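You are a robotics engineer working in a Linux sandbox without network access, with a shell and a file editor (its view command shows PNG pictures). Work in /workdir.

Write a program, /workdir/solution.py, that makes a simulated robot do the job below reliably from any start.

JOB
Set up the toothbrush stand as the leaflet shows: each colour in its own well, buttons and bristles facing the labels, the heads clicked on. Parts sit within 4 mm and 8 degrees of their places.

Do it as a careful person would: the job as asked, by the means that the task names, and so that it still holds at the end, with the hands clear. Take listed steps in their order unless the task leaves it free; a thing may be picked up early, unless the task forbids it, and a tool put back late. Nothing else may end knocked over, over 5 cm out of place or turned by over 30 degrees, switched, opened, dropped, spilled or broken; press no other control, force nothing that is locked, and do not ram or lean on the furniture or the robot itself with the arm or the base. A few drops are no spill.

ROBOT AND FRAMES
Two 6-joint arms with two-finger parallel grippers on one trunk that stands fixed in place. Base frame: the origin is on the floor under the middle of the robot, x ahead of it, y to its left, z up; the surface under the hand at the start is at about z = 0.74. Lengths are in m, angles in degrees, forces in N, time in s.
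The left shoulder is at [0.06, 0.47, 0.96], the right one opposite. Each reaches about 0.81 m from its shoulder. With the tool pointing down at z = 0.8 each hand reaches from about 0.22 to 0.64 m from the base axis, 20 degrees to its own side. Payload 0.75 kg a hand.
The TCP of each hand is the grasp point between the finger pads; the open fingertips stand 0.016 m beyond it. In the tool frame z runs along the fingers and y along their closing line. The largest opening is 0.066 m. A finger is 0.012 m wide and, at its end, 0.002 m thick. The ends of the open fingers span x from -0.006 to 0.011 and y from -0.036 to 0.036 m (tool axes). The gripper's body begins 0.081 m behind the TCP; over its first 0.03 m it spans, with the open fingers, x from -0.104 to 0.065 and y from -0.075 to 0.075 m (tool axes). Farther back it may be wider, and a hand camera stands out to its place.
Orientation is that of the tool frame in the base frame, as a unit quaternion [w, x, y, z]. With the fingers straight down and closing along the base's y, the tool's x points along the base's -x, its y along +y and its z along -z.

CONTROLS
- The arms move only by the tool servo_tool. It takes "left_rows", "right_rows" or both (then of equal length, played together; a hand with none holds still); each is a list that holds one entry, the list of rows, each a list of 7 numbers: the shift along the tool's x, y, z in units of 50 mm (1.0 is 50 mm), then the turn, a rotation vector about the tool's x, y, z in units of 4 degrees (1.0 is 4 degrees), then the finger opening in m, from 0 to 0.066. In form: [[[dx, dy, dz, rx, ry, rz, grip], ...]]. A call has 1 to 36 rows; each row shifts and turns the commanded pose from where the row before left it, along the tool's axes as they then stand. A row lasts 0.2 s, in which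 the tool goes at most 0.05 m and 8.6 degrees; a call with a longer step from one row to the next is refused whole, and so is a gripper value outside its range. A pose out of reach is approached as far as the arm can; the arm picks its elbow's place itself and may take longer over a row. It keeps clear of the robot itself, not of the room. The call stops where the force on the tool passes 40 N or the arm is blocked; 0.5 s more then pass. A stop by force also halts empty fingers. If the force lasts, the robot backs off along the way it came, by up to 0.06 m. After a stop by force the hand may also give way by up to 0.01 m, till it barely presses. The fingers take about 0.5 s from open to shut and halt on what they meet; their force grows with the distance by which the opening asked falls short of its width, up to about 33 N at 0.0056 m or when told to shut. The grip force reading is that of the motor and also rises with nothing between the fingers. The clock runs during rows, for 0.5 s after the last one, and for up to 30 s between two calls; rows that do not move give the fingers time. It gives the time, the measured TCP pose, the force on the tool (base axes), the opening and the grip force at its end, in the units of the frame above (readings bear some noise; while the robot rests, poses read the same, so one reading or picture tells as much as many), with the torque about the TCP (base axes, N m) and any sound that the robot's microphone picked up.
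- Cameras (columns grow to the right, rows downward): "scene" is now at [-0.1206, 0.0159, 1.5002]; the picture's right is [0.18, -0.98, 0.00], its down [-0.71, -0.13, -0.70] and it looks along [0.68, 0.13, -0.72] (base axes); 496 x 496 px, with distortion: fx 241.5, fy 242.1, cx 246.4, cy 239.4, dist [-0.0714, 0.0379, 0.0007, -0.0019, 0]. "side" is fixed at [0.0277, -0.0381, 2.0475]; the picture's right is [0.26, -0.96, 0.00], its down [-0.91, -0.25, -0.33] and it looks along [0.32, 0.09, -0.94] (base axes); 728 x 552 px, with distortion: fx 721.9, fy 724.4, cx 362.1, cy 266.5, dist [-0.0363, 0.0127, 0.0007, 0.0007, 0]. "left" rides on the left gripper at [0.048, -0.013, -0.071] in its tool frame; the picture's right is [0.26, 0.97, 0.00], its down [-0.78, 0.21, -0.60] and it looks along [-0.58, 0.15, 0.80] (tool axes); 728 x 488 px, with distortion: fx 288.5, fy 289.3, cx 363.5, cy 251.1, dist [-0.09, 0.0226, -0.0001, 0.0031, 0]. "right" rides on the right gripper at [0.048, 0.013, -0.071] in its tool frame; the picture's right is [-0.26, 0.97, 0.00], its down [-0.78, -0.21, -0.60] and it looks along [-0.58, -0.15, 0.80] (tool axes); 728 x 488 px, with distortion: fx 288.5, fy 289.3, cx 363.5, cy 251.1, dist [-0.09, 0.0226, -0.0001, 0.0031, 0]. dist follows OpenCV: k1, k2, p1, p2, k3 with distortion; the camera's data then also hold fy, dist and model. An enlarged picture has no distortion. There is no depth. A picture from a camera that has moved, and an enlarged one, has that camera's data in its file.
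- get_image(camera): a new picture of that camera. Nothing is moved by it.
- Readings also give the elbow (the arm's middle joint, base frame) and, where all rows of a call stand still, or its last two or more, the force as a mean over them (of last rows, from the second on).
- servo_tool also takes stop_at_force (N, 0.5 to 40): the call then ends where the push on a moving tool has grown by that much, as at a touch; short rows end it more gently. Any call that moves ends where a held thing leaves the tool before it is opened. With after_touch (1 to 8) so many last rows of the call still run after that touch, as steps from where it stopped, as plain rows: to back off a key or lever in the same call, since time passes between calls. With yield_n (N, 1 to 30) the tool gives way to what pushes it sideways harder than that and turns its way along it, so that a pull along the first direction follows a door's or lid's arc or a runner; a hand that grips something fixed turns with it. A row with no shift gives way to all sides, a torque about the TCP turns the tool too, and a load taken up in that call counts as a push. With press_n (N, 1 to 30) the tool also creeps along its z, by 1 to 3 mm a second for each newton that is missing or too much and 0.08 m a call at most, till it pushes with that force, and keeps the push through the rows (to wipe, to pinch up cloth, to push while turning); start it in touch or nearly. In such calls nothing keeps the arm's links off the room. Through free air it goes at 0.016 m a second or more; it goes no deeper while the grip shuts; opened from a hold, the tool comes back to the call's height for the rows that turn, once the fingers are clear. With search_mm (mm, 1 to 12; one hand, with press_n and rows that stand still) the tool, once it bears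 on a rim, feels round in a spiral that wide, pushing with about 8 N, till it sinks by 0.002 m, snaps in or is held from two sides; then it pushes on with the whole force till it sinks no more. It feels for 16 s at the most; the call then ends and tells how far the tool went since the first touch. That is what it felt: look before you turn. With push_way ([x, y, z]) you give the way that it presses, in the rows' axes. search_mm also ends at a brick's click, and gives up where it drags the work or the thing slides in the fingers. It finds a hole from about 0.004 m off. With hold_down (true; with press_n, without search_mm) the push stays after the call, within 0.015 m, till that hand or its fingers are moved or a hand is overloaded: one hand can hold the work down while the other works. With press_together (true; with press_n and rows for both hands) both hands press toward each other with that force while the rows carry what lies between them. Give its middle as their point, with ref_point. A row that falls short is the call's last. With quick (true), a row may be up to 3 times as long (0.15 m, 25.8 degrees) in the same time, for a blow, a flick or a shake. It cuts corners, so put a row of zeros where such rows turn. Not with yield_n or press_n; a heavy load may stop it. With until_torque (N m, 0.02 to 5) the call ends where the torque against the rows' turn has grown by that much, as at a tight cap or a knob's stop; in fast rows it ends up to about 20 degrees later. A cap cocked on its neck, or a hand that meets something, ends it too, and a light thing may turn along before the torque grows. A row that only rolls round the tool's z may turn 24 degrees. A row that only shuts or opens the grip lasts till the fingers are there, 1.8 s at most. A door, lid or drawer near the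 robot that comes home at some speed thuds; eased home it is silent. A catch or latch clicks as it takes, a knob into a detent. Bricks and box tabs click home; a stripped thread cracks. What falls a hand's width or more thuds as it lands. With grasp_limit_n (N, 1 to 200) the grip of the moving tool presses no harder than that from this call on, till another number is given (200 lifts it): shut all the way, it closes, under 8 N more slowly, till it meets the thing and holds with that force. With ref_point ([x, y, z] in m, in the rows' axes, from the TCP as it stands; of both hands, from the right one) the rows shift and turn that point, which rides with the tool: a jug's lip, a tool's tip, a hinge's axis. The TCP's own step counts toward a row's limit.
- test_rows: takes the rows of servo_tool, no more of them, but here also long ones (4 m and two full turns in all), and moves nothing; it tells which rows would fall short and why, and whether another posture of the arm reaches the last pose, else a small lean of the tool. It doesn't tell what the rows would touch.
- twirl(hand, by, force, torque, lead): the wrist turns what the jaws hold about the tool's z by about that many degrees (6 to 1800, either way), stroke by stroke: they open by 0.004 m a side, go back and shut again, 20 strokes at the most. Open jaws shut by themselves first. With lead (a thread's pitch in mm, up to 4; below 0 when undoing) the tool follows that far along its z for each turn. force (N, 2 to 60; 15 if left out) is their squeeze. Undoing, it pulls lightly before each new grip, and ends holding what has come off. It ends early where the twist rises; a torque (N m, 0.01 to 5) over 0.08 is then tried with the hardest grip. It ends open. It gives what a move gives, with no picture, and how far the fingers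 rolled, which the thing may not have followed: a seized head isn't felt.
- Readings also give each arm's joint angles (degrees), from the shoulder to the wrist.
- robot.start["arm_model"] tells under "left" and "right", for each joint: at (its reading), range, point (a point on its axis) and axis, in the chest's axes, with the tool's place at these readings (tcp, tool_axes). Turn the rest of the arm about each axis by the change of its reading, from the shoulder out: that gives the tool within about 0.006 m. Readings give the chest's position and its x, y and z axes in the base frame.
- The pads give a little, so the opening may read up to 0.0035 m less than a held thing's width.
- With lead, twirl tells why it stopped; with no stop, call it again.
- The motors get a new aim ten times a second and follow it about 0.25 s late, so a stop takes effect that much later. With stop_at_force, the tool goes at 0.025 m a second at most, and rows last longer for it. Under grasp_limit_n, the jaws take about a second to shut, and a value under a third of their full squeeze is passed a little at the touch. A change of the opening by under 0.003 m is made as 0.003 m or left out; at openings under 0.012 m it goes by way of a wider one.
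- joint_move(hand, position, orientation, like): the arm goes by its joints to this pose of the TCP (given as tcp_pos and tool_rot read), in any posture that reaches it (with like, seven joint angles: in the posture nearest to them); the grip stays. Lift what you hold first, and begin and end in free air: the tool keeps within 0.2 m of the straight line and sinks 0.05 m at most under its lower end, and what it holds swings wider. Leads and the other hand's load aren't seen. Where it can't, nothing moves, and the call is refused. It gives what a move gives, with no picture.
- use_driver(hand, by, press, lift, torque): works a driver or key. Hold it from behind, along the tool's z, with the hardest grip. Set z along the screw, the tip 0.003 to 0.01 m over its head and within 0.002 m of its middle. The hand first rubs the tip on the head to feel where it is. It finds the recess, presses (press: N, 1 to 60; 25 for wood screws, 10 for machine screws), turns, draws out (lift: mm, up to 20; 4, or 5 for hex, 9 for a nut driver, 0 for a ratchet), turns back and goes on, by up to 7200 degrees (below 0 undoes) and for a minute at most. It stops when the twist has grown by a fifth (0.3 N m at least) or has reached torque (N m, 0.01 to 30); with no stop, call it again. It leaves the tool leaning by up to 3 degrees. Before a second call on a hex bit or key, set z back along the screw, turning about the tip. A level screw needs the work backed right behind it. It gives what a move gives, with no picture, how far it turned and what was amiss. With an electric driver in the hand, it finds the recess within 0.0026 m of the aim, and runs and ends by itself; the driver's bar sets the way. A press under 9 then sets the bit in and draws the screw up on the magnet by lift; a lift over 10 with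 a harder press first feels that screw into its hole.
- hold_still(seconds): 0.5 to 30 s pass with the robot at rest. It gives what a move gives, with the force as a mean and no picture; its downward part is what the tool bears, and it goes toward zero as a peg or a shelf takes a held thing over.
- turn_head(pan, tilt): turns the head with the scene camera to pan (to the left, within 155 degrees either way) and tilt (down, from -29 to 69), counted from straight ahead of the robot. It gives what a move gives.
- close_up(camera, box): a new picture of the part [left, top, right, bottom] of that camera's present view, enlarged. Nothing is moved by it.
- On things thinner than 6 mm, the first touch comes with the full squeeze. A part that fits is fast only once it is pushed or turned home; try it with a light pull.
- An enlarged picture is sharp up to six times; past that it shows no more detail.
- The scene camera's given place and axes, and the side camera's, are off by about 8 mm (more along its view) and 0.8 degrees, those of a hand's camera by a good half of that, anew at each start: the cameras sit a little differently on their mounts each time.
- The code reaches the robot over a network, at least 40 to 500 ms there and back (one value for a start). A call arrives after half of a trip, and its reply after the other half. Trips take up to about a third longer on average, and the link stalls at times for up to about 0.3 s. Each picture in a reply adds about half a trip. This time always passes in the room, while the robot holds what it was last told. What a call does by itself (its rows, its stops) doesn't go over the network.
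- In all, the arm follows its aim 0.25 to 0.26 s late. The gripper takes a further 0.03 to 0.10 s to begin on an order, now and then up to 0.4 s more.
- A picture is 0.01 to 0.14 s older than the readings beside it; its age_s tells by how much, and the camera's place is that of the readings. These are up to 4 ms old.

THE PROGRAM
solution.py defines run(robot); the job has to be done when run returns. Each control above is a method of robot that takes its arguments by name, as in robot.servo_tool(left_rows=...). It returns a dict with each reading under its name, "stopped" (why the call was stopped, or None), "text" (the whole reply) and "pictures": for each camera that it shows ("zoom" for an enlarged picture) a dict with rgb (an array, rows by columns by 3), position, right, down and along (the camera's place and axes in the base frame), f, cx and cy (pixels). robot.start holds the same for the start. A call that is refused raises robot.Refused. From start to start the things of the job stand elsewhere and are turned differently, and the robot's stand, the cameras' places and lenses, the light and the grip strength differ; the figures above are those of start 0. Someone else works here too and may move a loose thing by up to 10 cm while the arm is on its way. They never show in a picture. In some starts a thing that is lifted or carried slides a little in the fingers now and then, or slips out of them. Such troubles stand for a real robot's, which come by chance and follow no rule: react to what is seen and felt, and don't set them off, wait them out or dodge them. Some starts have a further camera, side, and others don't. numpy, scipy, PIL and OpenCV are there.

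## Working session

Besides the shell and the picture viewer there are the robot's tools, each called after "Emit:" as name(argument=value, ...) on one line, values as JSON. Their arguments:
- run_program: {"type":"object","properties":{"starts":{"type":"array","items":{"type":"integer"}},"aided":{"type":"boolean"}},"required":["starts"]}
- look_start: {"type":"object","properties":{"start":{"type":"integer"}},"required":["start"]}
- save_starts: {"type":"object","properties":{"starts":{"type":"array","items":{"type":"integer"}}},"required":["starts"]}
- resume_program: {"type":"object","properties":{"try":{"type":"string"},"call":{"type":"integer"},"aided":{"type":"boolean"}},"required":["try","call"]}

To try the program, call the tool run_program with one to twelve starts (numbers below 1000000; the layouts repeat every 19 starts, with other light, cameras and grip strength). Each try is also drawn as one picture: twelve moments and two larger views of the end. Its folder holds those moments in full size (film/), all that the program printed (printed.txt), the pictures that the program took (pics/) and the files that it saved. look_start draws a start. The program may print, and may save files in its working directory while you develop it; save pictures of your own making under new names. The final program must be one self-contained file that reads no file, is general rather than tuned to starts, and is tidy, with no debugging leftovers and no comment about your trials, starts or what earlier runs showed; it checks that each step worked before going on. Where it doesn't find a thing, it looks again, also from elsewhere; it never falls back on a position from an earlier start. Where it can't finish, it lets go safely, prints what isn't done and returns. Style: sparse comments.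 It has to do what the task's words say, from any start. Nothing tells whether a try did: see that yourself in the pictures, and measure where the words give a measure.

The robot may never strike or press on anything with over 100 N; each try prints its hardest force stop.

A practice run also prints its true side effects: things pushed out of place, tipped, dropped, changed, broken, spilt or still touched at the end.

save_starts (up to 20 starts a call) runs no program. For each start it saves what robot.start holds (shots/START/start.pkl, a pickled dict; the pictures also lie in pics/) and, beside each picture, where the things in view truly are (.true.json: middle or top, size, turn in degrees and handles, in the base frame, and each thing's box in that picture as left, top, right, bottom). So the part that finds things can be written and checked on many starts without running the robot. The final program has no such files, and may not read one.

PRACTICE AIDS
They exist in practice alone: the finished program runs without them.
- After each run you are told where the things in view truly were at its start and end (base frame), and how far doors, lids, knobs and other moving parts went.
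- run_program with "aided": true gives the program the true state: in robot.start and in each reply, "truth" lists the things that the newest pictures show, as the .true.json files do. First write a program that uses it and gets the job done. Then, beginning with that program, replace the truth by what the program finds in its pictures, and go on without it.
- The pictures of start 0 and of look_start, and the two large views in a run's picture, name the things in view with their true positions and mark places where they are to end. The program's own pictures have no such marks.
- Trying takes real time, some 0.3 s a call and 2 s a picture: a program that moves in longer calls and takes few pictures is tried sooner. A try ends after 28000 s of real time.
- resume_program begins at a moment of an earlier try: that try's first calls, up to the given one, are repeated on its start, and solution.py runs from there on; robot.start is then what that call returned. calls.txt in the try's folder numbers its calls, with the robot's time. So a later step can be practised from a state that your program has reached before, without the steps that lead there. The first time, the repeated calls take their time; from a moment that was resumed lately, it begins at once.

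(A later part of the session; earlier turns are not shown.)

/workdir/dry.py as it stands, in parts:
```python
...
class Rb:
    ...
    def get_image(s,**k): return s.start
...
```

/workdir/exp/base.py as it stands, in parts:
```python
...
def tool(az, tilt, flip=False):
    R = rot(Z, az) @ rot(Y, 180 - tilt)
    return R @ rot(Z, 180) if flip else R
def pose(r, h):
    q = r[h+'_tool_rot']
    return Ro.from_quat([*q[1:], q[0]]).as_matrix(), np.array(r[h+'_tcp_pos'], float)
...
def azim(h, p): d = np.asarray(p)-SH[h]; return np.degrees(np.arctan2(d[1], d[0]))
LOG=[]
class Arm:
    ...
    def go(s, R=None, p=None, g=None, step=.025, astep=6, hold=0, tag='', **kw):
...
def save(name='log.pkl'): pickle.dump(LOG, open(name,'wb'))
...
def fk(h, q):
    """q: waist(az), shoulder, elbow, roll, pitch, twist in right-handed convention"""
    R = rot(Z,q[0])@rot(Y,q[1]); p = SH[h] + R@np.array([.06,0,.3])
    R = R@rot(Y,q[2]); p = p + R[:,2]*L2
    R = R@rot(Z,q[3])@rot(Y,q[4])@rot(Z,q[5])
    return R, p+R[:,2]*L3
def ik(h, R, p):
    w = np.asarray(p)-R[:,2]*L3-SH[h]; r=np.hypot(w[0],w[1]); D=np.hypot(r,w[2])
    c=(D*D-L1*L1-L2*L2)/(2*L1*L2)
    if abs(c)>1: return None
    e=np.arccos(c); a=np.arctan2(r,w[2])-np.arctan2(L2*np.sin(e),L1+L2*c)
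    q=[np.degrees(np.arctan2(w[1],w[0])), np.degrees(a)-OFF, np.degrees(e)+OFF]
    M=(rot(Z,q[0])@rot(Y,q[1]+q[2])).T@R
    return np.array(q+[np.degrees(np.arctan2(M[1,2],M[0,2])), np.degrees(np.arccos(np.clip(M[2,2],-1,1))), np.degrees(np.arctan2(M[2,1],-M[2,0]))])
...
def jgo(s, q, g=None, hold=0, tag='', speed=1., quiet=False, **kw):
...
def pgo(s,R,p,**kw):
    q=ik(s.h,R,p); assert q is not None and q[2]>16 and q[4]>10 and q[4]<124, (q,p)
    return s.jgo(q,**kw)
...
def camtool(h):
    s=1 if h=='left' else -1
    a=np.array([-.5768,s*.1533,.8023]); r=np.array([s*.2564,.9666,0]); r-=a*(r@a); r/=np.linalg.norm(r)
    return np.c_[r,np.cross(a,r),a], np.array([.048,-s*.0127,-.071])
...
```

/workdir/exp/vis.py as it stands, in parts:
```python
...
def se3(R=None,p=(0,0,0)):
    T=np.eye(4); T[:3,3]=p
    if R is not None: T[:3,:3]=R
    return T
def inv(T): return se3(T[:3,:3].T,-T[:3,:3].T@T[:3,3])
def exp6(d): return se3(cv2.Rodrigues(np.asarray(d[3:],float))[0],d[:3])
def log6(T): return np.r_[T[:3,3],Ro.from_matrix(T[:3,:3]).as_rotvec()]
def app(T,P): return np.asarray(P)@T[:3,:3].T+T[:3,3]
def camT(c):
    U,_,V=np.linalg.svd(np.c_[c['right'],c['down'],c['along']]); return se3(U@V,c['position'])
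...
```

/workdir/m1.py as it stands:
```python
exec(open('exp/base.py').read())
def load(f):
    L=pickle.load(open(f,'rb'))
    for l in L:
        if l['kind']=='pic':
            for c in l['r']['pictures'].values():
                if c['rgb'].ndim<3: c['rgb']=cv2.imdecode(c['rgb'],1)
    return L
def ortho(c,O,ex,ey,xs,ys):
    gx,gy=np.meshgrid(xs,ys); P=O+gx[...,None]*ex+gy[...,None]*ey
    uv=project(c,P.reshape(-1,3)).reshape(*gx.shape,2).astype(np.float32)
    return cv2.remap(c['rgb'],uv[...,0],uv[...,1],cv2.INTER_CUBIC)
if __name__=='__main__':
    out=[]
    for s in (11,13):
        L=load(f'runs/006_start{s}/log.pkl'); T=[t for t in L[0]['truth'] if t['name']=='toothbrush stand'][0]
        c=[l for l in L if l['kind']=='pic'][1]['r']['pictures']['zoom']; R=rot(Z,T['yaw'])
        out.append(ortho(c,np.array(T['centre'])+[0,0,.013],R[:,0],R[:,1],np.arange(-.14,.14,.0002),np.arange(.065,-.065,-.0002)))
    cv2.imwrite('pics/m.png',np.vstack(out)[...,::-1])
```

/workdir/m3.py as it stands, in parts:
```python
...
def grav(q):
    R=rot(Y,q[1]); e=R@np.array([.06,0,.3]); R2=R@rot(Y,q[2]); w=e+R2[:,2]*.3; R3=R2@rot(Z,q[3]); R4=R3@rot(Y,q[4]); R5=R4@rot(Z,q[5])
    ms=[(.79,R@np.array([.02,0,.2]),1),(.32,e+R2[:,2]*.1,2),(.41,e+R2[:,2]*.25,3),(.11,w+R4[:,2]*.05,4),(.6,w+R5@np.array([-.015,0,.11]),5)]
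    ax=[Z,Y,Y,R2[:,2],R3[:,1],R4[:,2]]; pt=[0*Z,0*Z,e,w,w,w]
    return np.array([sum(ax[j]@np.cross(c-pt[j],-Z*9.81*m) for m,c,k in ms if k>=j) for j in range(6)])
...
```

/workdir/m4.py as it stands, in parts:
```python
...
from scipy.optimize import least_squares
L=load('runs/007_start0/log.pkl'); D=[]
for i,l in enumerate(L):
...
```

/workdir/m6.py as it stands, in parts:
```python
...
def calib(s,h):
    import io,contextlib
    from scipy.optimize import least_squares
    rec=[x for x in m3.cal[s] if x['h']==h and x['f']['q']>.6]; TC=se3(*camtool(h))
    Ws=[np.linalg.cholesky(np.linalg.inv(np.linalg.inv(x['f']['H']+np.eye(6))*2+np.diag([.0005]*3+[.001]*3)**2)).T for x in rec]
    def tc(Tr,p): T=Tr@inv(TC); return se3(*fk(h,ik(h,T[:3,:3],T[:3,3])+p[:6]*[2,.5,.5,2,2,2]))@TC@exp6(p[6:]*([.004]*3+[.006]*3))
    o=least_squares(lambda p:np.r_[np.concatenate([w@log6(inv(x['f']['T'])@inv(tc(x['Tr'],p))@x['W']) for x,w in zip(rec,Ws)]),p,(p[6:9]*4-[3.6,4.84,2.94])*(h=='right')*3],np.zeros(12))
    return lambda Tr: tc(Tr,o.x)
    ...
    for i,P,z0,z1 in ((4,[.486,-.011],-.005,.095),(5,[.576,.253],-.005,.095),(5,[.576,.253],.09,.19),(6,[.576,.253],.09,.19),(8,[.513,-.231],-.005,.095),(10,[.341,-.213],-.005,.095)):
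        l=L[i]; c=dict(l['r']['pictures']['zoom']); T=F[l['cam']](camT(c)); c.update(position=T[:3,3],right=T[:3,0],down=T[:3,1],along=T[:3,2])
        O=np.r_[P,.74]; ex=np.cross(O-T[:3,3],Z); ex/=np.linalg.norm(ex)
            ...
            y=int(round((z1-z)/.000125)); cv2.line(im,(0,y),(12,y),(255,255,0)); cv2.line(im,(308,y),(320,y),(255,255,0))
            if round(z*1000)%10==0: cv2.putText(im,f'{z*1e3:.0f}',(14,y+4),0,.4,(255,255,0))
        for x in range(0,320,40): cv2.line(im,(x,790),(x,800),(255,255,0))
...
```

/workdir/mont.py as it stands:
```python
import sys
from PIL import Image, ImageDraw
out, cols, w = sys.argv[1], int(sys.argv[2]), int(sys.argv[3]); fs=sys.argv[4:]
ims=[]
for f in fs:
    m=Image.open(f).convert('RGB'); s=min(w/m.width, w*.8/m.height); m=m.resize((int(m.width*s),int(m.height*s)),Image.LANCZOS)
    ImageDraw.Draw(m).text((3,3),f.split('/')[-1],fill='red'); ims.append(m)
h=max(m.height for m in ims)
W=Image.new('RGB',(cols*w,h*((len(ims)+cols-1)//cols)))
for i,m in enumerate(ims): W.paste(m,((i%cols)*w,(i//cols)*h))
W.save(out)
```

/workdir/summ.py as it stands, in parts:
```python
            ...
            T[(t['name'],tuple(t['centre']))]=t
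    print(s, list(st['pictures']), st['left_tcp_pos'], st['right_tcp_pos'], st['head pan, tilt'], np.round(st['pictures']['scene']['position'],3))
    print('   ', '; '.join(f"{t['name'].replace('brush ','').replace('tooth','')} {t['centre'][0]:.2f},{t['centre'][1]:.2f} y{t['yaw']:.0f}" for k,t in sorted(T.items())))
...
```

View /workdir/pics/m.png

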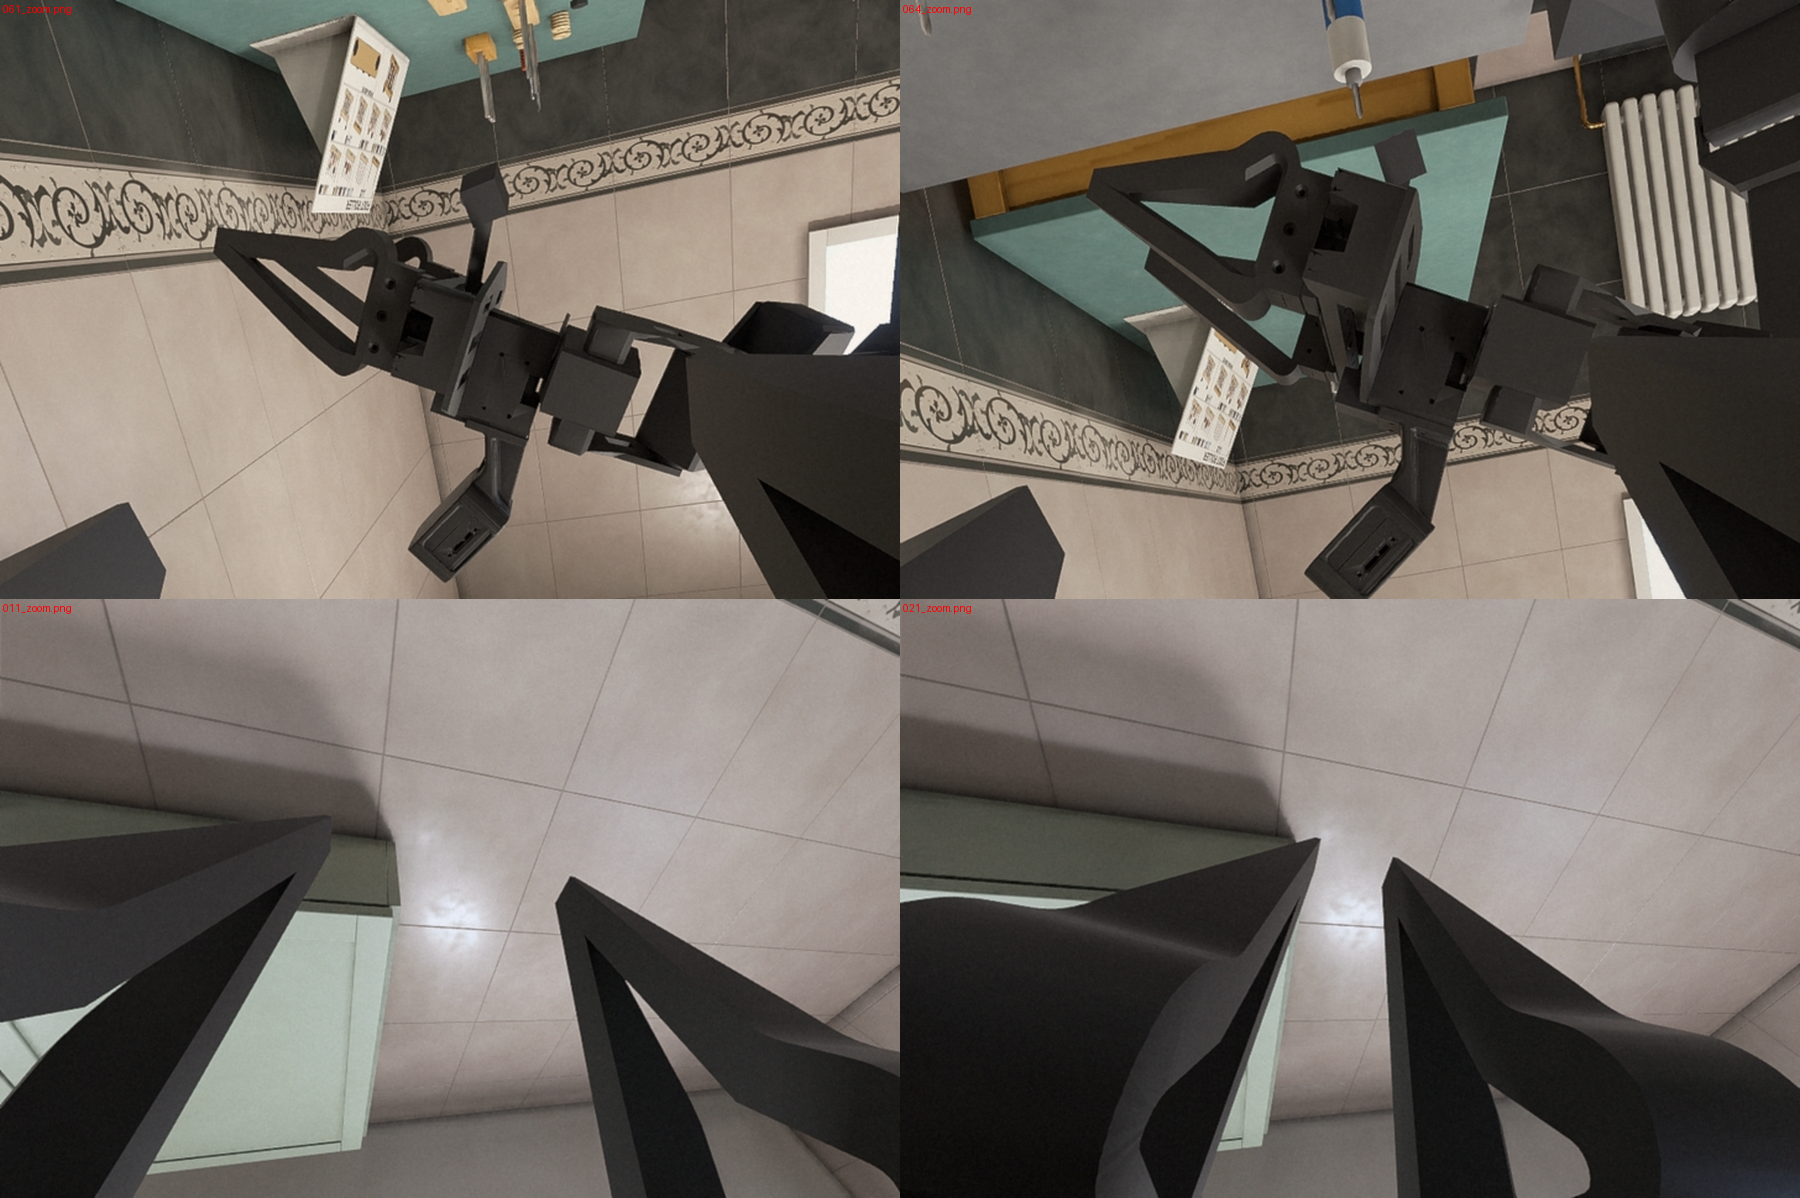

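```bash
cd /workdir && cat > k2.py <<'E'
from m6 import *
F={h:calib(0,h) for h in ('left','right')}
L=load('runs/007_start0/log.pkl')
mv=[l for l in L if l['kind']=='move' and l['h']=='left'][-1]
TCl=se3(*camtool('left'))
Tl=F['left'](se3(*pose(mv['r'],'left'))@TCl)@inv(TCl@exp6([.00151,-.00236,.00669,*np.radians([-.13,-.18,-.16])]))
l=[l for l in L if l['kind']=='pic' and l['tag']=='grip'][0]
c=dict(l['r']['pictures']['zoom']); T=F['right'](camT(c)); c.update(position=T[:3,3],right=T[:3,0],down=T[:3,1],along=T[:3,2])
print(app(inv(Tl),T[:3,3]))
out=[]
for y in (0,-.036):
    im=ortho(c,app(Tl,[0,y,0]),Tl[:3,2],Tl[:3,0],np.arange(-.27,.03,.00025),np.arange(.08,-.12,-.00025)).copy(); im=np.clip(im*2.5,0,255).astype(np.uint8)
    for z in np.arange(-.26,.03,.02): x=int((z+.27)/.00025); cv2.line(im,(x,0),(x,800),(255,255,0)); cv2.putText(im,f'{z*1e3:.0f}',(x+2,12),0,.45,(255,0,0))
    for z in np.arange(-.1,.08,.02): x=int((.08-z)/.00025); cv2.line(im,(0,x),(1200,x),(255,255,0)); cv2.putText(im,f'{z*1e3:.0f}',(2,x-2),0,.45,(255,0,0))
    out.append(im)
cv2.imwrite('pics/m.png',out[0][...,::-1])
E
python3 k2.py; cd runs/005_start0/pics; python3 ../../../mont.py ../../../pics/m2.png 3 640 012_zoom.png 015_zoom.png 020_zoom.png 023_zoom.png 028_zoom.png 033_zoom.png 038_zoom.png 042_zoom.png 046_zoom.png
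```

```text
[ 0.04 -0.39 -0.12]
```

View /workdir/pics/m.png

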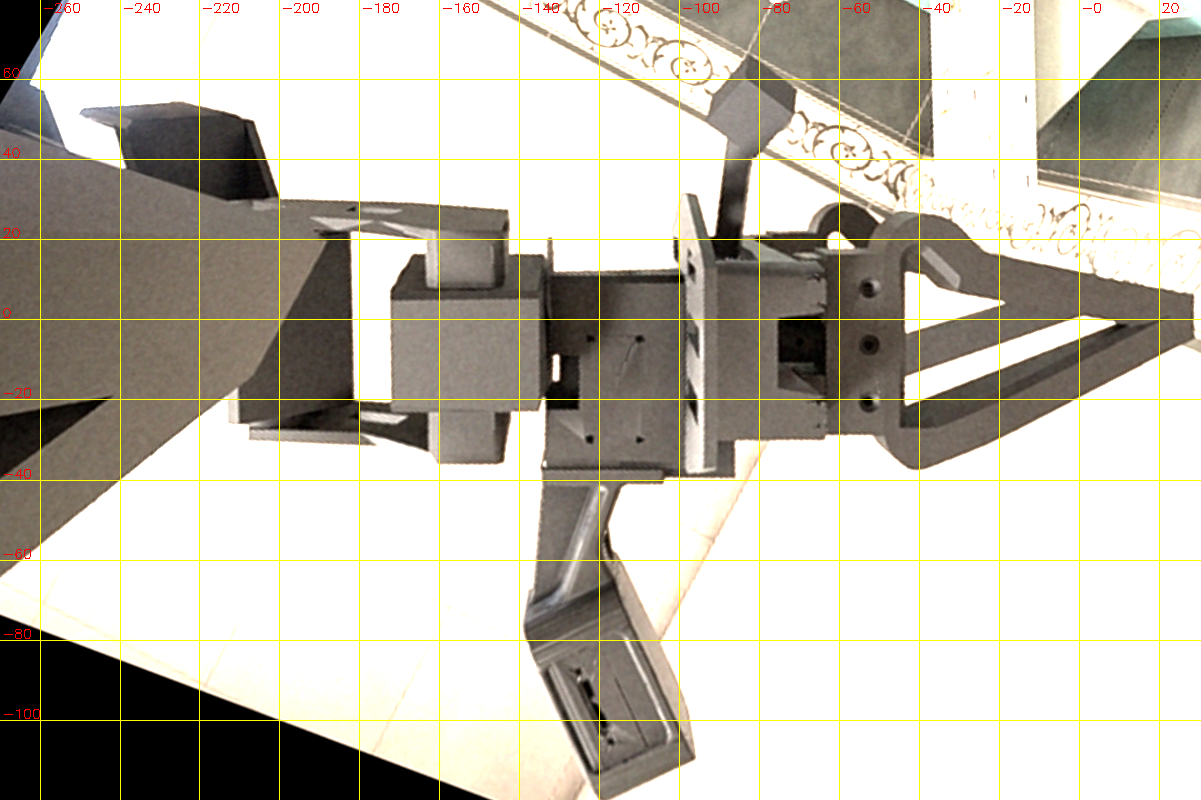

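View /workdir/pics/m2.png

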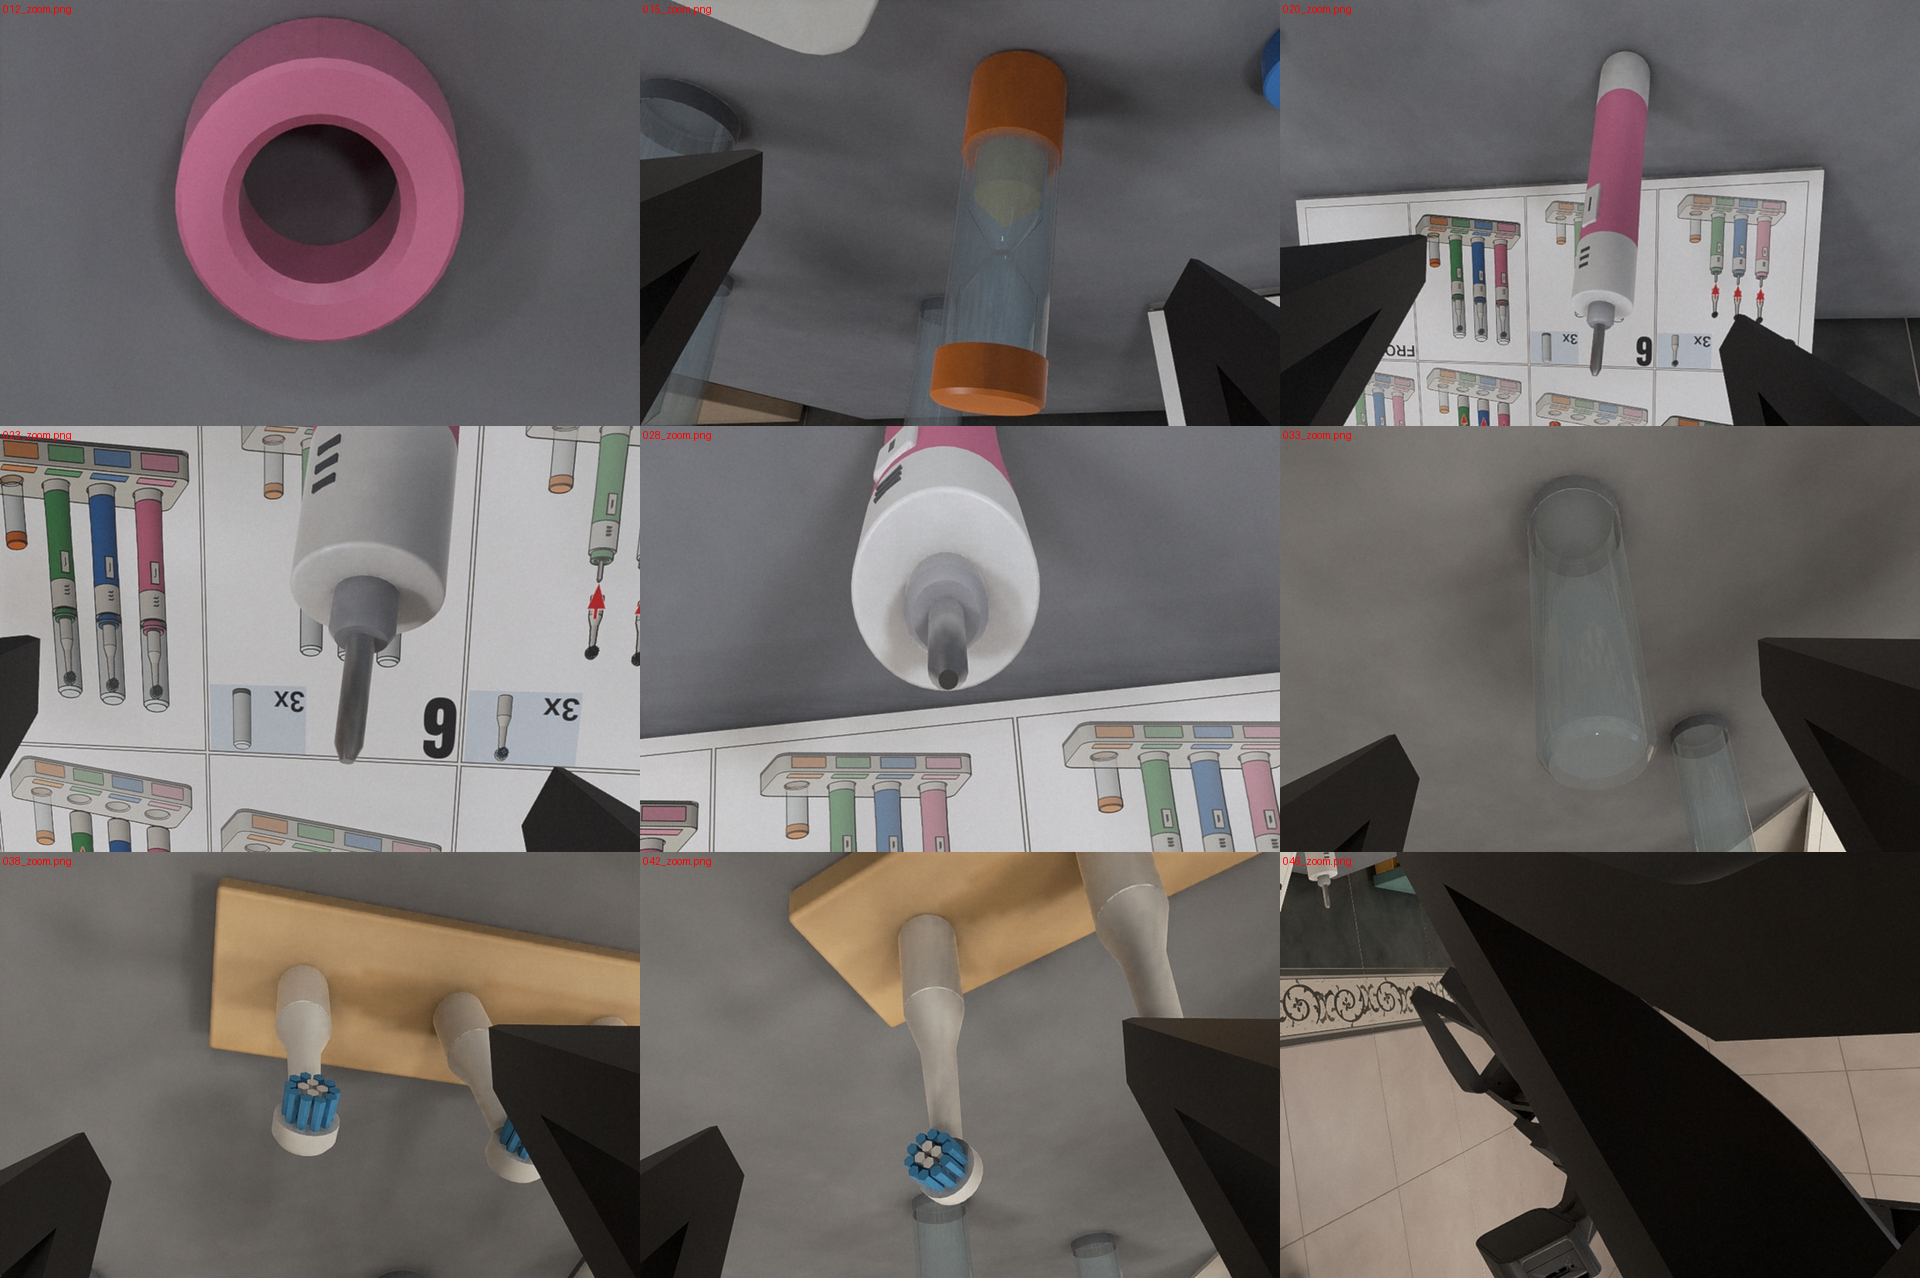

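```bash
cd /workdir && cat exp/e4.py && cat > k3.py <<'E'
from m3 import *
np.set_printoptions(precision=3)
L=load('runs/007_start0/log.pkl')
for l in [l for l in L if l['kind']=='pic'][:2]+[l for l in load('runs/006_start0/log.pkl') if l['kind']=='pic'][:4]:
    c=list(l['r']['pictures'].values())[0]; print(l['cam'],l['box'] and np.round(l['box']),c['rgb'].shape,{k:v for k,v in c.items() if k!='rgb'})
for st in (0,11,13):
  L=load(f'runs/006_start{st}/log.pkl')
  for h in ('left','right'):
    D=[];E=[];S=[];G=[];prev=None
    for a,b in zip(L,L[1:]):
        if a['kind']=='move' and a['h']==h and 'q' in a:
            if b['kind']=='pic' and b['cam']==h and prev is not None:
                c=list(b['r']['pictures'].values())[0]; T=camT(c)@inv(se3(*camtool(h))); qp=ik(h,T[:3,:3],T[:3,3]); qr=ik(h,*pose(a['r'],h))
                D.append(log6(inv(se3(*pose(a['r'],h)))@T)); E.append(a['q']-qp); S.append(a['q']-prev); G.append(grav(qp))
            prev=a['q']
    D,E,S,G=map(np.array,(D,E,S,G)); print(st,h,len(D),'pic-read mean',D.mean(0)*1e3,'sd',D.std(0)*1e3)
    for j in range(6):
        ok=abs(S[:,j])>3; s=np.sign(S[ok,j]); A=np.c_[1+0*s,s,G[ok,j],s*abs(G[ok,j])][:,:4 if j in(1,2,3,4) else 2]; x=np.linalg.lstsq(A,E[ok,j],rcond=None)[0]
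        if h=='left': print('   j',j,ok.sum(),x,'res',np.std(A@x-E[ok,j]).round(3),'g',G[:,j].min().round(1),G[:,j].max().round(1))
E
python3 k3.py
```

```text
def okq(q): return q is not None and 25<q[2]<150 and 15<q[4]<115 and abs(q[3])<80 and abs(q[5])<150 and -60<q[1]<60
def run(robot):
    L, Rr = Arm(robot,'left'), Arm(robot,'right')
    T=truth(robot.start,'toothbrush stand')[0]; S=np.array(T['centre'])+[0,0,.013]; yaw=T['yaw']
    LOG.append(dict(kind='truth',truth=robot.start['truth']))
    rng=np.random.default_rng(1)
    L.go(p=L.p+[0,0,.05]); park={'left':ik('left',tool(10,45),[.42,.53,1.08]),'right':ik('right',tool(-10,45),[.42,-.53,1.08])}
    L.jgo(park['left']); Rr.jgo(park['right'])
    for cam in ('side','scene'):
        c=snap(robot,cam,tag='fix')['pictures'][cam]
        zoom_at(robot,cam,c,S,170 if cam=='side' else 90,tag='fix')
    for A,n in ((L,40),(Rr,14)):
        k=0
        while k<n:
            daz=rng.uniform(-50,50); tl=rng.uniform(0,45); d=rng.uniform(.25,.45 if A is L else .6)
            R,p=viewpose(A.h,S+rng.normal(0,.02,3)*[1,1,0],daz,tl,d,rng.uniform(20,30))
            q=ik(A.h,R,p)
            if not okq(q) or p[2]<.99 or p[0]<.2: continue
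            k+=1; r=A.jgo(q,tag='cal',quiet=True)
            Rm,pm=pose(r,A.h); C,c=camtool(A.h); C=Rm@C
            cam=dict(position=pm+Rm@c,right=C[:,0],down=C[:,1],along=C[:,2],f=288.5,cx=363.5,cy=251.1,rgb=np.zeros((488,728)))
            zoom_at(robot,A.h,cam,S,min(500,288*.42/d),tag='cal')
        A.jgo(park[A.h])
    for l in LOG:
        if l['kind']=='pic':
            for c in l['r']['pictures'].values(): c['rgb']=cv2.imencode('.png',c['rgb'])[1]
    save()
left [  2   2 726 486] (485, 728, 3) {'position': array([0.358, 0.506, 1.281]), 'right': array([-0.196,  0.945, -0.263]), 'down': array([-0.536,  0.121,  0.835]), 'along': array([0.821, 0.305, 0.483]), 'f': 264.1, 'cx': 368.6, 'cy': 249.1, 'age_s': 0.076}
left [190  90 540 330] (485, 728, 3) {'position': array([0.358, 0.506, 1.281]), 'right': array([-0.196,  0.945, -0.263]), 'down': array([-0.536,  0.121,  0.835]), 'along': array([0.821, 0.305, 0.483]), 'f': 553.7, 'cx': 363.7, 'cy': 327.6, 'age_s': 0.086}
side None (552, 728, 3) {'position': array([ 0.028, -0.038,  2.047]), 'right': array([ 0.264, -0.965,  0.   ]), 'down': array([-0.91 , -0.249, -0.331]), 'along': array([ 0.32 ,  0.087, -0.944]), 'f': 721.9, 'cx': 362.1, 'cy': 266.5, 'fy': 724.4, 'dist': array([-0.036,  0.013,  0.001,  0.001,  0.   ]), 'model': 'radial', 'age_s': 0.082}
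side [269. 254. 439. 383.] (549, 728, 3) {'position': array([ 0.028, -0.038,  2.047]), 'right': array([ 0.264, -0.965,  0.   ]), 'down': array([-0.91 , -0.249, -0.331]), 'along': array([ 0.32 ,  0.087, -0.944]), 'f': 3080.1, 'cx': 398.7, 'cy': 53.0, 'age_s': 0.092}
scene None (496, 496, 3) {'position': array([-0.121,  0.016,  1.5  ]), 'right': array([ 0.181, -0.984,  0.   ]), 'down': array([-0.707, -0.13 , -0.696]), 'along': array([ 0.684,  0.126, -0.719]), 'f': 241.5, 'cx': 246.4, 'cy': 239.4, 'fy': 242.1, 'dist': array([-0.071,  0.038,  0.001, -0.002,  0.   ]), 'model': 'radial', 'age_s': 0.09}
scene [211. 240. 301. 330.] (496, 496, 3) {'position': array([-0.121,  0.016,  1.5  ]), 'right': array([ 0.181, -0.984,  0.   ]), 'down': array([-0.707, -0.13 , -0.696]), 'along': array([ 0.684,  0.126, -0.719]), 'f': 1315.3, 'cx': 194.2, 'cy': -2.9, 'age_s': 0.097}
0 left 40 pic-read mean [ 0.264  0.386 -0.024  0.908 -0.266  1.132] sd [0.345 0.207 0.265 1.197 1.278 1.099]
   j 0 35 [-0.28   0.026] res 0.301 g 0.0 0.0
   j 1 33 [ 0.706  0.565 -0.098  0.06 ] res 0.171 g 0.5 7.0
   j 2 38 [-0.433 -0.081  0.036  0.151] res 0.273 g 3.2 3.9
   j 3 34 [0.106 0.019 2.108 0.731] res 0.241 g -0.4 0.5
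   j 4 35 [-0.169  0.329  0.513  0.047] res 0.248 g -0.1 0.5
   j 5 38 [-0.288  0.057] res 0.425 g -0.0 0.0
0 right 14 pic-read mean [0.624 0.87  0.45  0.524 0.438 0.306] sd [0.33  0.278 0.514 1.104 0.842 0.944]
11 left 40 pic-read mean [ 0.475 -0.654 -0.184 -0.055 -0.281  1.126] sd [0.468 0.343 0.308 1.29  1.163 1.495]
   j 0 36 [0.2   0.046] res 0.293 g 0.0 0.0
   j 1 35 [ 0.704  0.547 -0.179  0.102] res 0.217 g -0.2 6.3
   j 2 37 [ 1.961  1.22  -0.666 -0.212] res 0.251 g 3.1 3.9
   j 3 35 [-0.122  0.09   1.682  0.481] res 0.278 g -0.4 0.5
   j 4 34 [0.038 0.34  0.946 0.072] res 0.219 g -0.1 0.5
   j 5 37 [0.156 0.091] res 0.473 g -0.0 0.0
11 right 14 pic-read mean [ 0.694 -0.982  0.477  0.49  -0.234 -0.381] sd [0.567 0.386 0.36  1.014 1.32  1.51 ]
13 left 40 pic-read mean [ 0.515 -0.241 -0.264  0.06  -0.695  0.57 ] sd [0.38  0.405 0.44  1.467 1.592 1.582]
   j 0 36 [-0.117  0.117] res 0.161 g 0.0 0.0
   j 1 34 [ 0.831  0.518 -0.214  0.101] res 0.222 g 2.3 8.2
   j 2 39 [ 0.653  1.155 -0.234 -0.172] res 0.283 g 3.3 3.8
   j 3 38 [0.275 0.078 0.888 0.519] res 0.163 g -0.5 0.5
   j 4 36 [-0.146  0.219  0.049  0.457] res 0.2 g -0.1 0.5
   j 5 36 [-0.181  0.169] res 0.196 g -0.0 0.0
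13 right 14 pic-read mean [ 0.627 -0.836  0.27  -0.433 -0.965 -1.415] sd [0.429 0.195 0.258 1.355 1.614 1.227]
```

```bash
cd /workdir && cat > exp/e6.py <<'E'
def jm(A,q):
    R,p=fk(A.h,q); x=Ro.from_matrix(R).as_quat(); like=np.array(q)*([-1,1,1,-1,1,-1] if A.h=='left' else 1)
    r=A.robot.joint_move(hand=A.h,position=list(map(float,p)),orientation=[float(x[3]),*map(float,x[:3])],like=[float(v) for v in np.insert(like,2,0)])
    A.R,A.p=R,p
def run(robot):
    L, Rr = Arm(robot,'left'), Arm(robot,'right'); rng=np.random.default_rng(3)
    L.go(p=L.p+[0,0,.05]); park={'left':ik('left',tool(10,45),[.42,.53,1.12]),'right':ik('right',tool(-10,45),[.42,-.53,1.12])}
    for A in (L,Rr): jm(A,park[A.h])
    A=Rr; k=0
    while k<60:
        P=np.array([rng.uniform(.3,.62),rng.uniform(-.55,.05),rng.uniform(.9,1.1)])
        q=ik(A.h,tool(azim(A.h,P)+rng.uniform(-50,50),rng.uniform(0,60)),P)
        if q is None or q[2]<25 or not 20<q[4]<115 or abs(q[3])>80 or P[1]>-.1 and P[2]<1.02: continue
        k+=1; A.jgo(q,tag='big',quiet=True)
        for i in range(2): LOG.append(dict(kind='hold',r=robot.hold_still(seconds=.5)))
        if k%6==0:
            r=robot.get_image(camera='right'); c=r['pictures']['right']; c.pop('rgb'); LOG.append(dict(kind='cam',c=c))
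            LOG.append(dict(kind='hold',r=robot.hold_still(seconds=.5)))
    for j in range(3):
        q=ik(A.h,tool(30,[10,35,55][j]),[[.42,-.2,.98],[.48,-.05,1.0],[.55,.06,1.03]][j]); A.jgo(q-3,quiet=True,tag='x'); A.jgo(q,tag='x',quiet=True)
        for d in [.1]*5+[-.15]*20+[.15]*20:
            q=q+d; A.jgo(q,tag='small',quiet=True,hold=1)
    A.jgo(park['right'],quiet=True)
    for tl,az in ((0,0),(45,0),(40,50)):
        P=np.array([.42,-.42,.80]); A.pgo(tool(az,tl),P+[0,0,.1],g=0,quiet=True); A.pgo(tool(az,tl),P,quiet=True)
        for z in (.78,.76,.75,.74,.73,.72,.71,.70,.69):
            r=A.pgo(tool(az,tl),[*P[:2],z],tag='press',hold=2)
            if r['stopped']: print(r['text'][:300]); break
        A.R,A.p=pose(r,A.h); A.go(p=A.p+[0,0,.12]); jm(A,ik(A.h,tool(az,tl),P+[0,0,.1]))
    LOG.append(dict(kind='start',r={k:v for k,v in robot.start.items() if k!='pictures'},c={k:v for k,v in robot.start['pictures']['right'].items() if k!='rgb'}))
    save()
E
cat exp/base.py exp/e6.py > solution.py
```

```text
(no output)
```

Emit:
run_program(starts=[1])

```text
start 1: the program crashed; ended at 534 s after 353 calls; force stops 1, the hardest at 49 N; side effects: none; picture: runs/008_start1/film.png
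truly, at the start (base frame, m): toothbrush stand middle [0.424, 0.095, 0.753], turned -94.0 degrees; pink brush handle middle [0.475, 0.341, 0.831], turned -94.0 degrees; pink ring middle [0.426, 0.372, 0.744], turned -40.0 degrees; brush hood middle [0.574, -0.213, 0.785], turned -47.0 degrees; blue brush handle middle [0.531, 0.306, 0.831], turned -98.0 degrees; blue ring middle [0.513, 0.174, 0.744], turned 17.0 degrees; brush hood middle [0.255, -0.1, 0.785], turned 2.0 degrees; green brush handle middle [0.619, 0.202, 0.831], turned -84.0 degrees; green ring middle [0.395, 0.476, 0.744], turned 94.0 degrees; brush hood middle [0.543, -0.032, 0.785], turned -81.0 degrees; sand timer middle [0.342, 0.136, 0.781], turned -153.0 degrees; brush head middle [0.363, -0.088, 0.786], turned -76.0 degrees; brush head middle [0.374, -0.132, 0.786], turned -76.0 degrees; brush head middle [0.385, -0.175, 0.786], turned -76.0 degrees; peg block middle [0.375, -0.132, 0.75], turned -76.0 degrees
truly, at the end (base frame, m): toothbrush stand middle [0.424, 0.095, 0.753], turned -94.0 degrees; pink brush handle middle [0.475, 0.341, 0.831], turned -94.0 degrees; pink ring middle [0.426, 0.372, 0.744], turned -40.0 degrees; brush hood middle [0.574, -0.213, 0.785], turned -47.0 degrees; blue brush handle middle [0.531, 0.306, 0.831], turned -98.0 degrees; blue ring middle [0.513, 0.174, 0.744], turned 17.0 degrees; brush hood middle [0.255, -0.1, 0.785], turned 2.0 degrees; green brush handle middle [0.619, 0.202, 0.831], turned -84.0 degrees; green ring middle [0.395, 0.476, 0.744], turned 94.0 degrees; brush hood middle [0.543, -0.032, 0.785], turned -81.0 degrees; sand timer middle [0.342, 0.136, 0.781], turned -153.0 degrees; brush head middle [0.363, -0.088, 0.786],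 turned -76.0 degrees; brush head middle [0.374, -0.132, 0.786], turned -76.0 degrees; brush head middle [0.385, -0.175, 0.786], turned -76.0 degrees; peg block middle [0.375, -0.132, 0.75], turned -76.0 degrees
 left t 1.1 cmd [0.3334 0.1182 1.0347] err mm [ -1.1   1.5 -10.8] deg [ 1.03  0.8  -0.  ] F [-3.4, 3.1, -8.3] w 0.066 0.0 None []
press right 527.8 q [  7.9  23.3 117.5  -0.   39.3   7.9] dq [-0.11  0.05 -0.38  0.    0.63 -0.21] mm [ 0.4 -0.6  1.2] [2.8, -0.1, 6.2] None 
press right 529.1 q [  7.9  26.3 117.6  -0.   36.1   7.9] dq [-0.11 -0.44 -0.   -0.1   0.74 -0.11] mm [-1.2 -0.9  2.8] [2.3, 0.4, 6.0] None 
press right 530.3 q [  7.9  27.9 117.6  -0.   34.5   7.9] dq [-0.01 -0.93  0.03 -0.1   1.2  -0.01] mm [-1.3 -0.6  5.7] [-4.1, -2.6, 19.4] None 
press right 531.4 q [  7.9  29.6 117.5  -0.   33.    7.9] dq [ 0.19 -2.65  0.23  0.    2.32 -0.01] mm [-0.9  1.4 16.3] [-2.6, 0.3, 0.7] stopped in row 3 (right hand): the force on the tool passed its limit at 49 N (the readings are from after the stop); the commanded pose is now the measured one 
time_s: 531.4
left_tcp_pos: [0.4198, 0.5299, 1.1143]
left_tool_rot: [0.374, -0.081, 0.923, 0.033]
left_force: [0.0, 0.0, 0.2]
left_mean force: [-0.39, -0.52, 0.14]
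left_torque: [-0.01, 0.02, 0.03]
left_gripper_width: 0.066
left_gripper_force: 0.0
left_joint angles: [-9.1, -25.2, 0.0, 115.0, -1.0, 46
 right t 533.1 cmd [ 0.4191 -0.4186  0.8763] err mm [ -3.7  -2.6 -11.2] deg [-0.46  1.49 -0.12] F [0.8, 0.7, -8.1] w 0.0 0.1 None []
Traceback (most recent call last):
  File "solution.py", line 135, in run
    P=np.array([.42,-.42,.80]); A.pgo(tool(az,tl),P+[0,0,.1],g=0,quiet=True); A.pgo(tool(az,tl),P,quiet=True)
                                ~~~~~^^^^^^^^^^^^^^^^^^^^^^^^^^^^^^^^^^^^^^^
  File "solution.py", line 81, in pgo
    q=ik(s.h,R,p); assert q is not None and q[2]>16 and q[4]>10 and q[4]<124, (q,p)
                          ^^^^^^^^^^^^^^^^^^^^^^^^^^^^^^^^^^^^^^^^^^^^^^^^^^
AssertionError: (array([  12.8727,   -6.7011,  144.9297, -105.2899,    9.3993,  114.6674]), array([ 0.42, -0.42,  0.9 ]))
```

```bash
cd /workdir && python3 - <<'E'
s=open('exp/e6.py').read()
s=s.replace("def run(robot):\n","def run(robot):\n    try: run2(robot)\n    finally: save()\ndef run2(robot):\n    LOG.append(dict(kind='start',r={k:v for k,v in robot.start.items() if k!='pictures'},c={k:v for k,v in robot.start['pictures']['right'].items() if k!='rgb'}))\n")
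a=s.index("    for tl,az in"); 
s=s[:a]+'''    for tl,az,P in ((0,0,[.56,-.42,.8]),(45,0,[.68,-.42,.8]),(35,25,[.62,-.42,.8])):
        P=np.array(P); A.pgo(tool(az,tl),P+[0,0,.1],g=0,quiet=True); A.pgo(tool(az,tl),P,quiet=True)
        for z in np.arange(.775,.70,-.003):
            r=A.pgo(tool(az,tl),[*P[:2],z],tag='press',hold=2,quiet=True)
            if r['stopped']: A.R,A.p=pose(r,A.h); break
        A.go(p=A.p+[0,0,.12]); jm(A,ik(A.h,tool(az,tl),P+[0,0,.1]))
'''
open('exp/e6.py','w').write(s)
E
cat exp/base.py exp/e6.py > solution.py; python3 - <<'E'
exec(open('/workdir/exp/base.py').read())
for tl,az,P in ((0,0,[.56,-.42,.8]),(45,0,[.68,-.42,.8]),(35,25,[.62,-.42,.8])):
    for dz in (.1,-.08): print(ik('right',tool(az,tl),np.array(P)+[0,0,dz]))
E
```

```text
[ 5.7106 32.8827 72.5159 -0.     74.6014  5.7106]
[ 5.7106 49.9469 78.7163 -0.     51.3368  5.7106]
[  5.9618  33.2019  83.9615 -13.4099  18.4624  16.966 ]
[   5.9618   54.8856   82.9237 -122.1595    4.9769  126.4803]
[  0.1999  26.8938  90.2417  26.0813  33.1773 -43.0104]
[  0.1999  48.433   91.7932  62.7564  15.7004 -82.5918]
```

Emit:
run_program(starts=[1])

```text
start 1: the program crashed; ended at 549 s after 364 calls; force stops 1, the hardest at 42 N; side effects: none; picture: runs/009_start1/film.png
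truly, at the start (base frame, m): toothbrush stand middle [0.424, 0.095, 0.753], turned -94.0 degrees; pink brush handle middle [0.475, 0.341, 0.831], turned -94.0 degrees; pink ring middle [0.426, 0.372, 0.744], turned -40.0 degrees; brush hood middle [0.574, -0.213, 0.785], turned -47.0 degrees; blue brush handle middle [0.531, 0.306, 0.831], turned -98.0 degrees; blue ring middle [0.513, 0.174, 0.744], turned 17.0 degrees; brush hood middle [0.255, -0.1, 0.785], turned 2.0 degrees; green brush handle middle [0.619, 0.202, 0.831], turned -84.0 degrees; green ring middle [0.395, 0.476, 0.744], turned 94.0 degrees; brush hood middle [0.543, -0.032, 0.785], turned -81.0 degrees; sand timer middle [0.342, 0.136, 0.781], turned -153.0 degrees; brush head middle [0.363, -0.088, 0.786], turned -76.0 degrees; brush head middle [0.374, -0.132, 0.786], turned -76.0 degrees; brush head middle [0.385, -0.175, 0.786], turned -76.0 degrees; peg block middle [0.375, -0.132, 0.75], turned -76.0 degrees
truly, at the end (base frame, m): toothbrush stand middle [0.424, 0.095, 0.753], turned -94.0 degrees; pink brush handle middle [0.475, 0.341, 0.831], turned -94.0 degrees; pink ring middle [0.426, 0.372, 0.744], turned -40.0 degrees; brush hood middle [0.574, -0.213, 0.785], turned -47.0 degrees; blue brush handle middle [0.531, 0.306, 0.831], turned -98.0 degrees; blue ring middle [0.513, 0.174, 0.744], turned 17.0 degrees; brush hood middle [0.255, -0.1, 0.785], turned 2.0 degrees; green brush handle middle [0.619, 0.202, 0.831], turned -84.0 degrees; green ring middle [0.395, 0.476, 0.744], turned 94.0 degrees; brush hood middle [0.543, -0.032, 0.785], turned -81.0 degrees; sand timer middle [0.342, 0.136, 0.781], turned -153.0 degrees; brush head middle [0.363, -0.088, 0.786],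 turned -76.0 degrees; brush head middle [0.374, -0.132, 0.786], turned -76.0 degrees; brush head middle [0.385, -0.175, 0.786], turned -76.0 degrees; peg block middle [0.375, -0.132, 0.75], turned -76.0 degrees
 left t 1.0 cmd [0.3334 0.1182 1.0347] err mm [ -1.1   1.5 -10.8] deg [ 1.03  0.8  -0.  ] F [-3.4, 3.2, -8.4] w 0.066 0.0 None []
 right t 545.1 cmd [ 0.5587 -0.418   0.8762] err mm [ -2.   -3.  -18.4] deg [-0.23  1.72 -0.12] F [0.3, 0.3, -7.8] w 0.0 0.1 None []
Traceback (most recent call last):
  File "solution.py", line 116, in run
    try: run2(robot)
         ~~~~^^^^^^^
  File "solution.py", line 139, in run2
    P=np.array(P); A.pgo(tool(az,tl),P+[0,0,.1],g=0,quiet=True); A.pgo(tool(az,tl),P,quiet=True)
                                                                 ~~~~~^^^^^^^^^^^^^^^^^^^^^^^^^^
  File "solution.py", line 81, in pgo
    q=ik(s.h,R,p); assert q is not None and q[2]>16 and q[4]>10 and q[4]<124, (q,p)
                          ^^^^^^^^^^^^^^^^^^^^^^^^^^^^^^^^^^^^^^^^^^^^^^^^^^
AssertionError: (array([  5.9618,  44.0131,  85.9918, -39.3631,   6.6497,  43.3968]), array([ 0.68, -0.42,  0.8 ]))
```

```bash
cd /workdir && cat > k4.py <<'E'
from m3 import *
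np.set_printoptions(precision=3)
L=load('runs/009_start1/log.pkl'); h='right'
Q=lambda r: ik(h,*pose(r,h))
big=[(i,l) for i,l in enumerate(L) if l.get('tag')=='big']
for k in (1,2):
    D=np.array([Q(L[i+k]['r'])-Q(L[i+k-1]['r']) for i,l in big]); P=np.array([pose(L[i+k]['r'],h)[1]-pose(L[i+k-1]['r'],h)[1] for i,l in big])
    print('settle',k,D.std(0),P.std(0)*1e3, np.mean([L[i+k]['r']['time_s']-L[i+k-1]['r']['time_s'] for i,l in big]))
print([L[big[5][0]+k]['r']['right_tcp_pos'] for k in range(3)])
E=np.array([l['q']-Q(L[i+1]['r']) for i,l in big])[1:]; S=np.diff([l['q'] for i,l in big],axis=0); G=np.array([grav(l['q']) for i,l in big])[1:]
import matplotlib; matplotlib.use('Agg'); import matplotlib.pyplot as plt
fig,ax=plt.subplots(3,6,figsize=(20,10))
for j in range(6):
    ax[0,j].scatter(G[:,j] if j in (1,2,3,4) else S[:,j],E[:,j],c=np.sign(S[:,j]),cmap='bwr'); ax[0,j].grid()
    ax[1,j].scatter(S[:,j],E[:,j]); ax[1,j].grid()
sm=[l for l in L if l.get('tag')=='small']
for k in range(3):
    s=sm[k*45:k*45+45]; C=np.array([l['q'] for l in s]); M=np.array([Q(l['r']) for l in s])
    for j in range(6): ax[2,j].plot(C[:,j]-C[0,j],M[:,j]-C[0,j],'.-'); ax[2,j].grid(True)
plt.tight_layout(); plt.savefig('pics/m.png',dpi=90)
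for i,l in enumerate(L):
    if l['kind']=='cam': print([log6(inv(se3(*camtool(h)))@inv(se3(*pose(L[k]['r'],h)))@camT(l['c']))*1e3 for k in (i+1,)])
print(log6(inv(se3(*camtool(h)))@inv(se3(*pose(L[0]['r'],h)))@camT(L[0]['c']))*1e3)
for l in L:
    if l.get('tag')=='press': print(l['p'][2].round(3),pose(l['r'],h)[1],(l['q']-Q(l['r'])).round(2),l['r']['right_force'],l['r'].get('right_mean force'),l['r']['right_torque'])
E
python3 k4.py
```

```text
settle 1 [0.089 0.135 0.181 0.216 0.144 0.249] [0.553 0.545 0.517] 1.146666666666666
settle 2 [0.042 0.046 0.082 0.104 0.083 0.125] [0.175 0.143 0.195] 1.1450000000000022
[[0.4219, -0.4953, 1.0217], [0.4216, -0.4953, 1.0216], [0.4214, -0.4951, 1.0216]]Traceback (most recent call last):
  File "/workdir/k4.py", line 11, in <module>
    import matplotlib; matplotlib.use('Agg'); import matplotlib.pyplot as plt
    ^^^^^^^^^^^^^^^^^
ModuleNotFoundError: No module named 'matplotlib'
```

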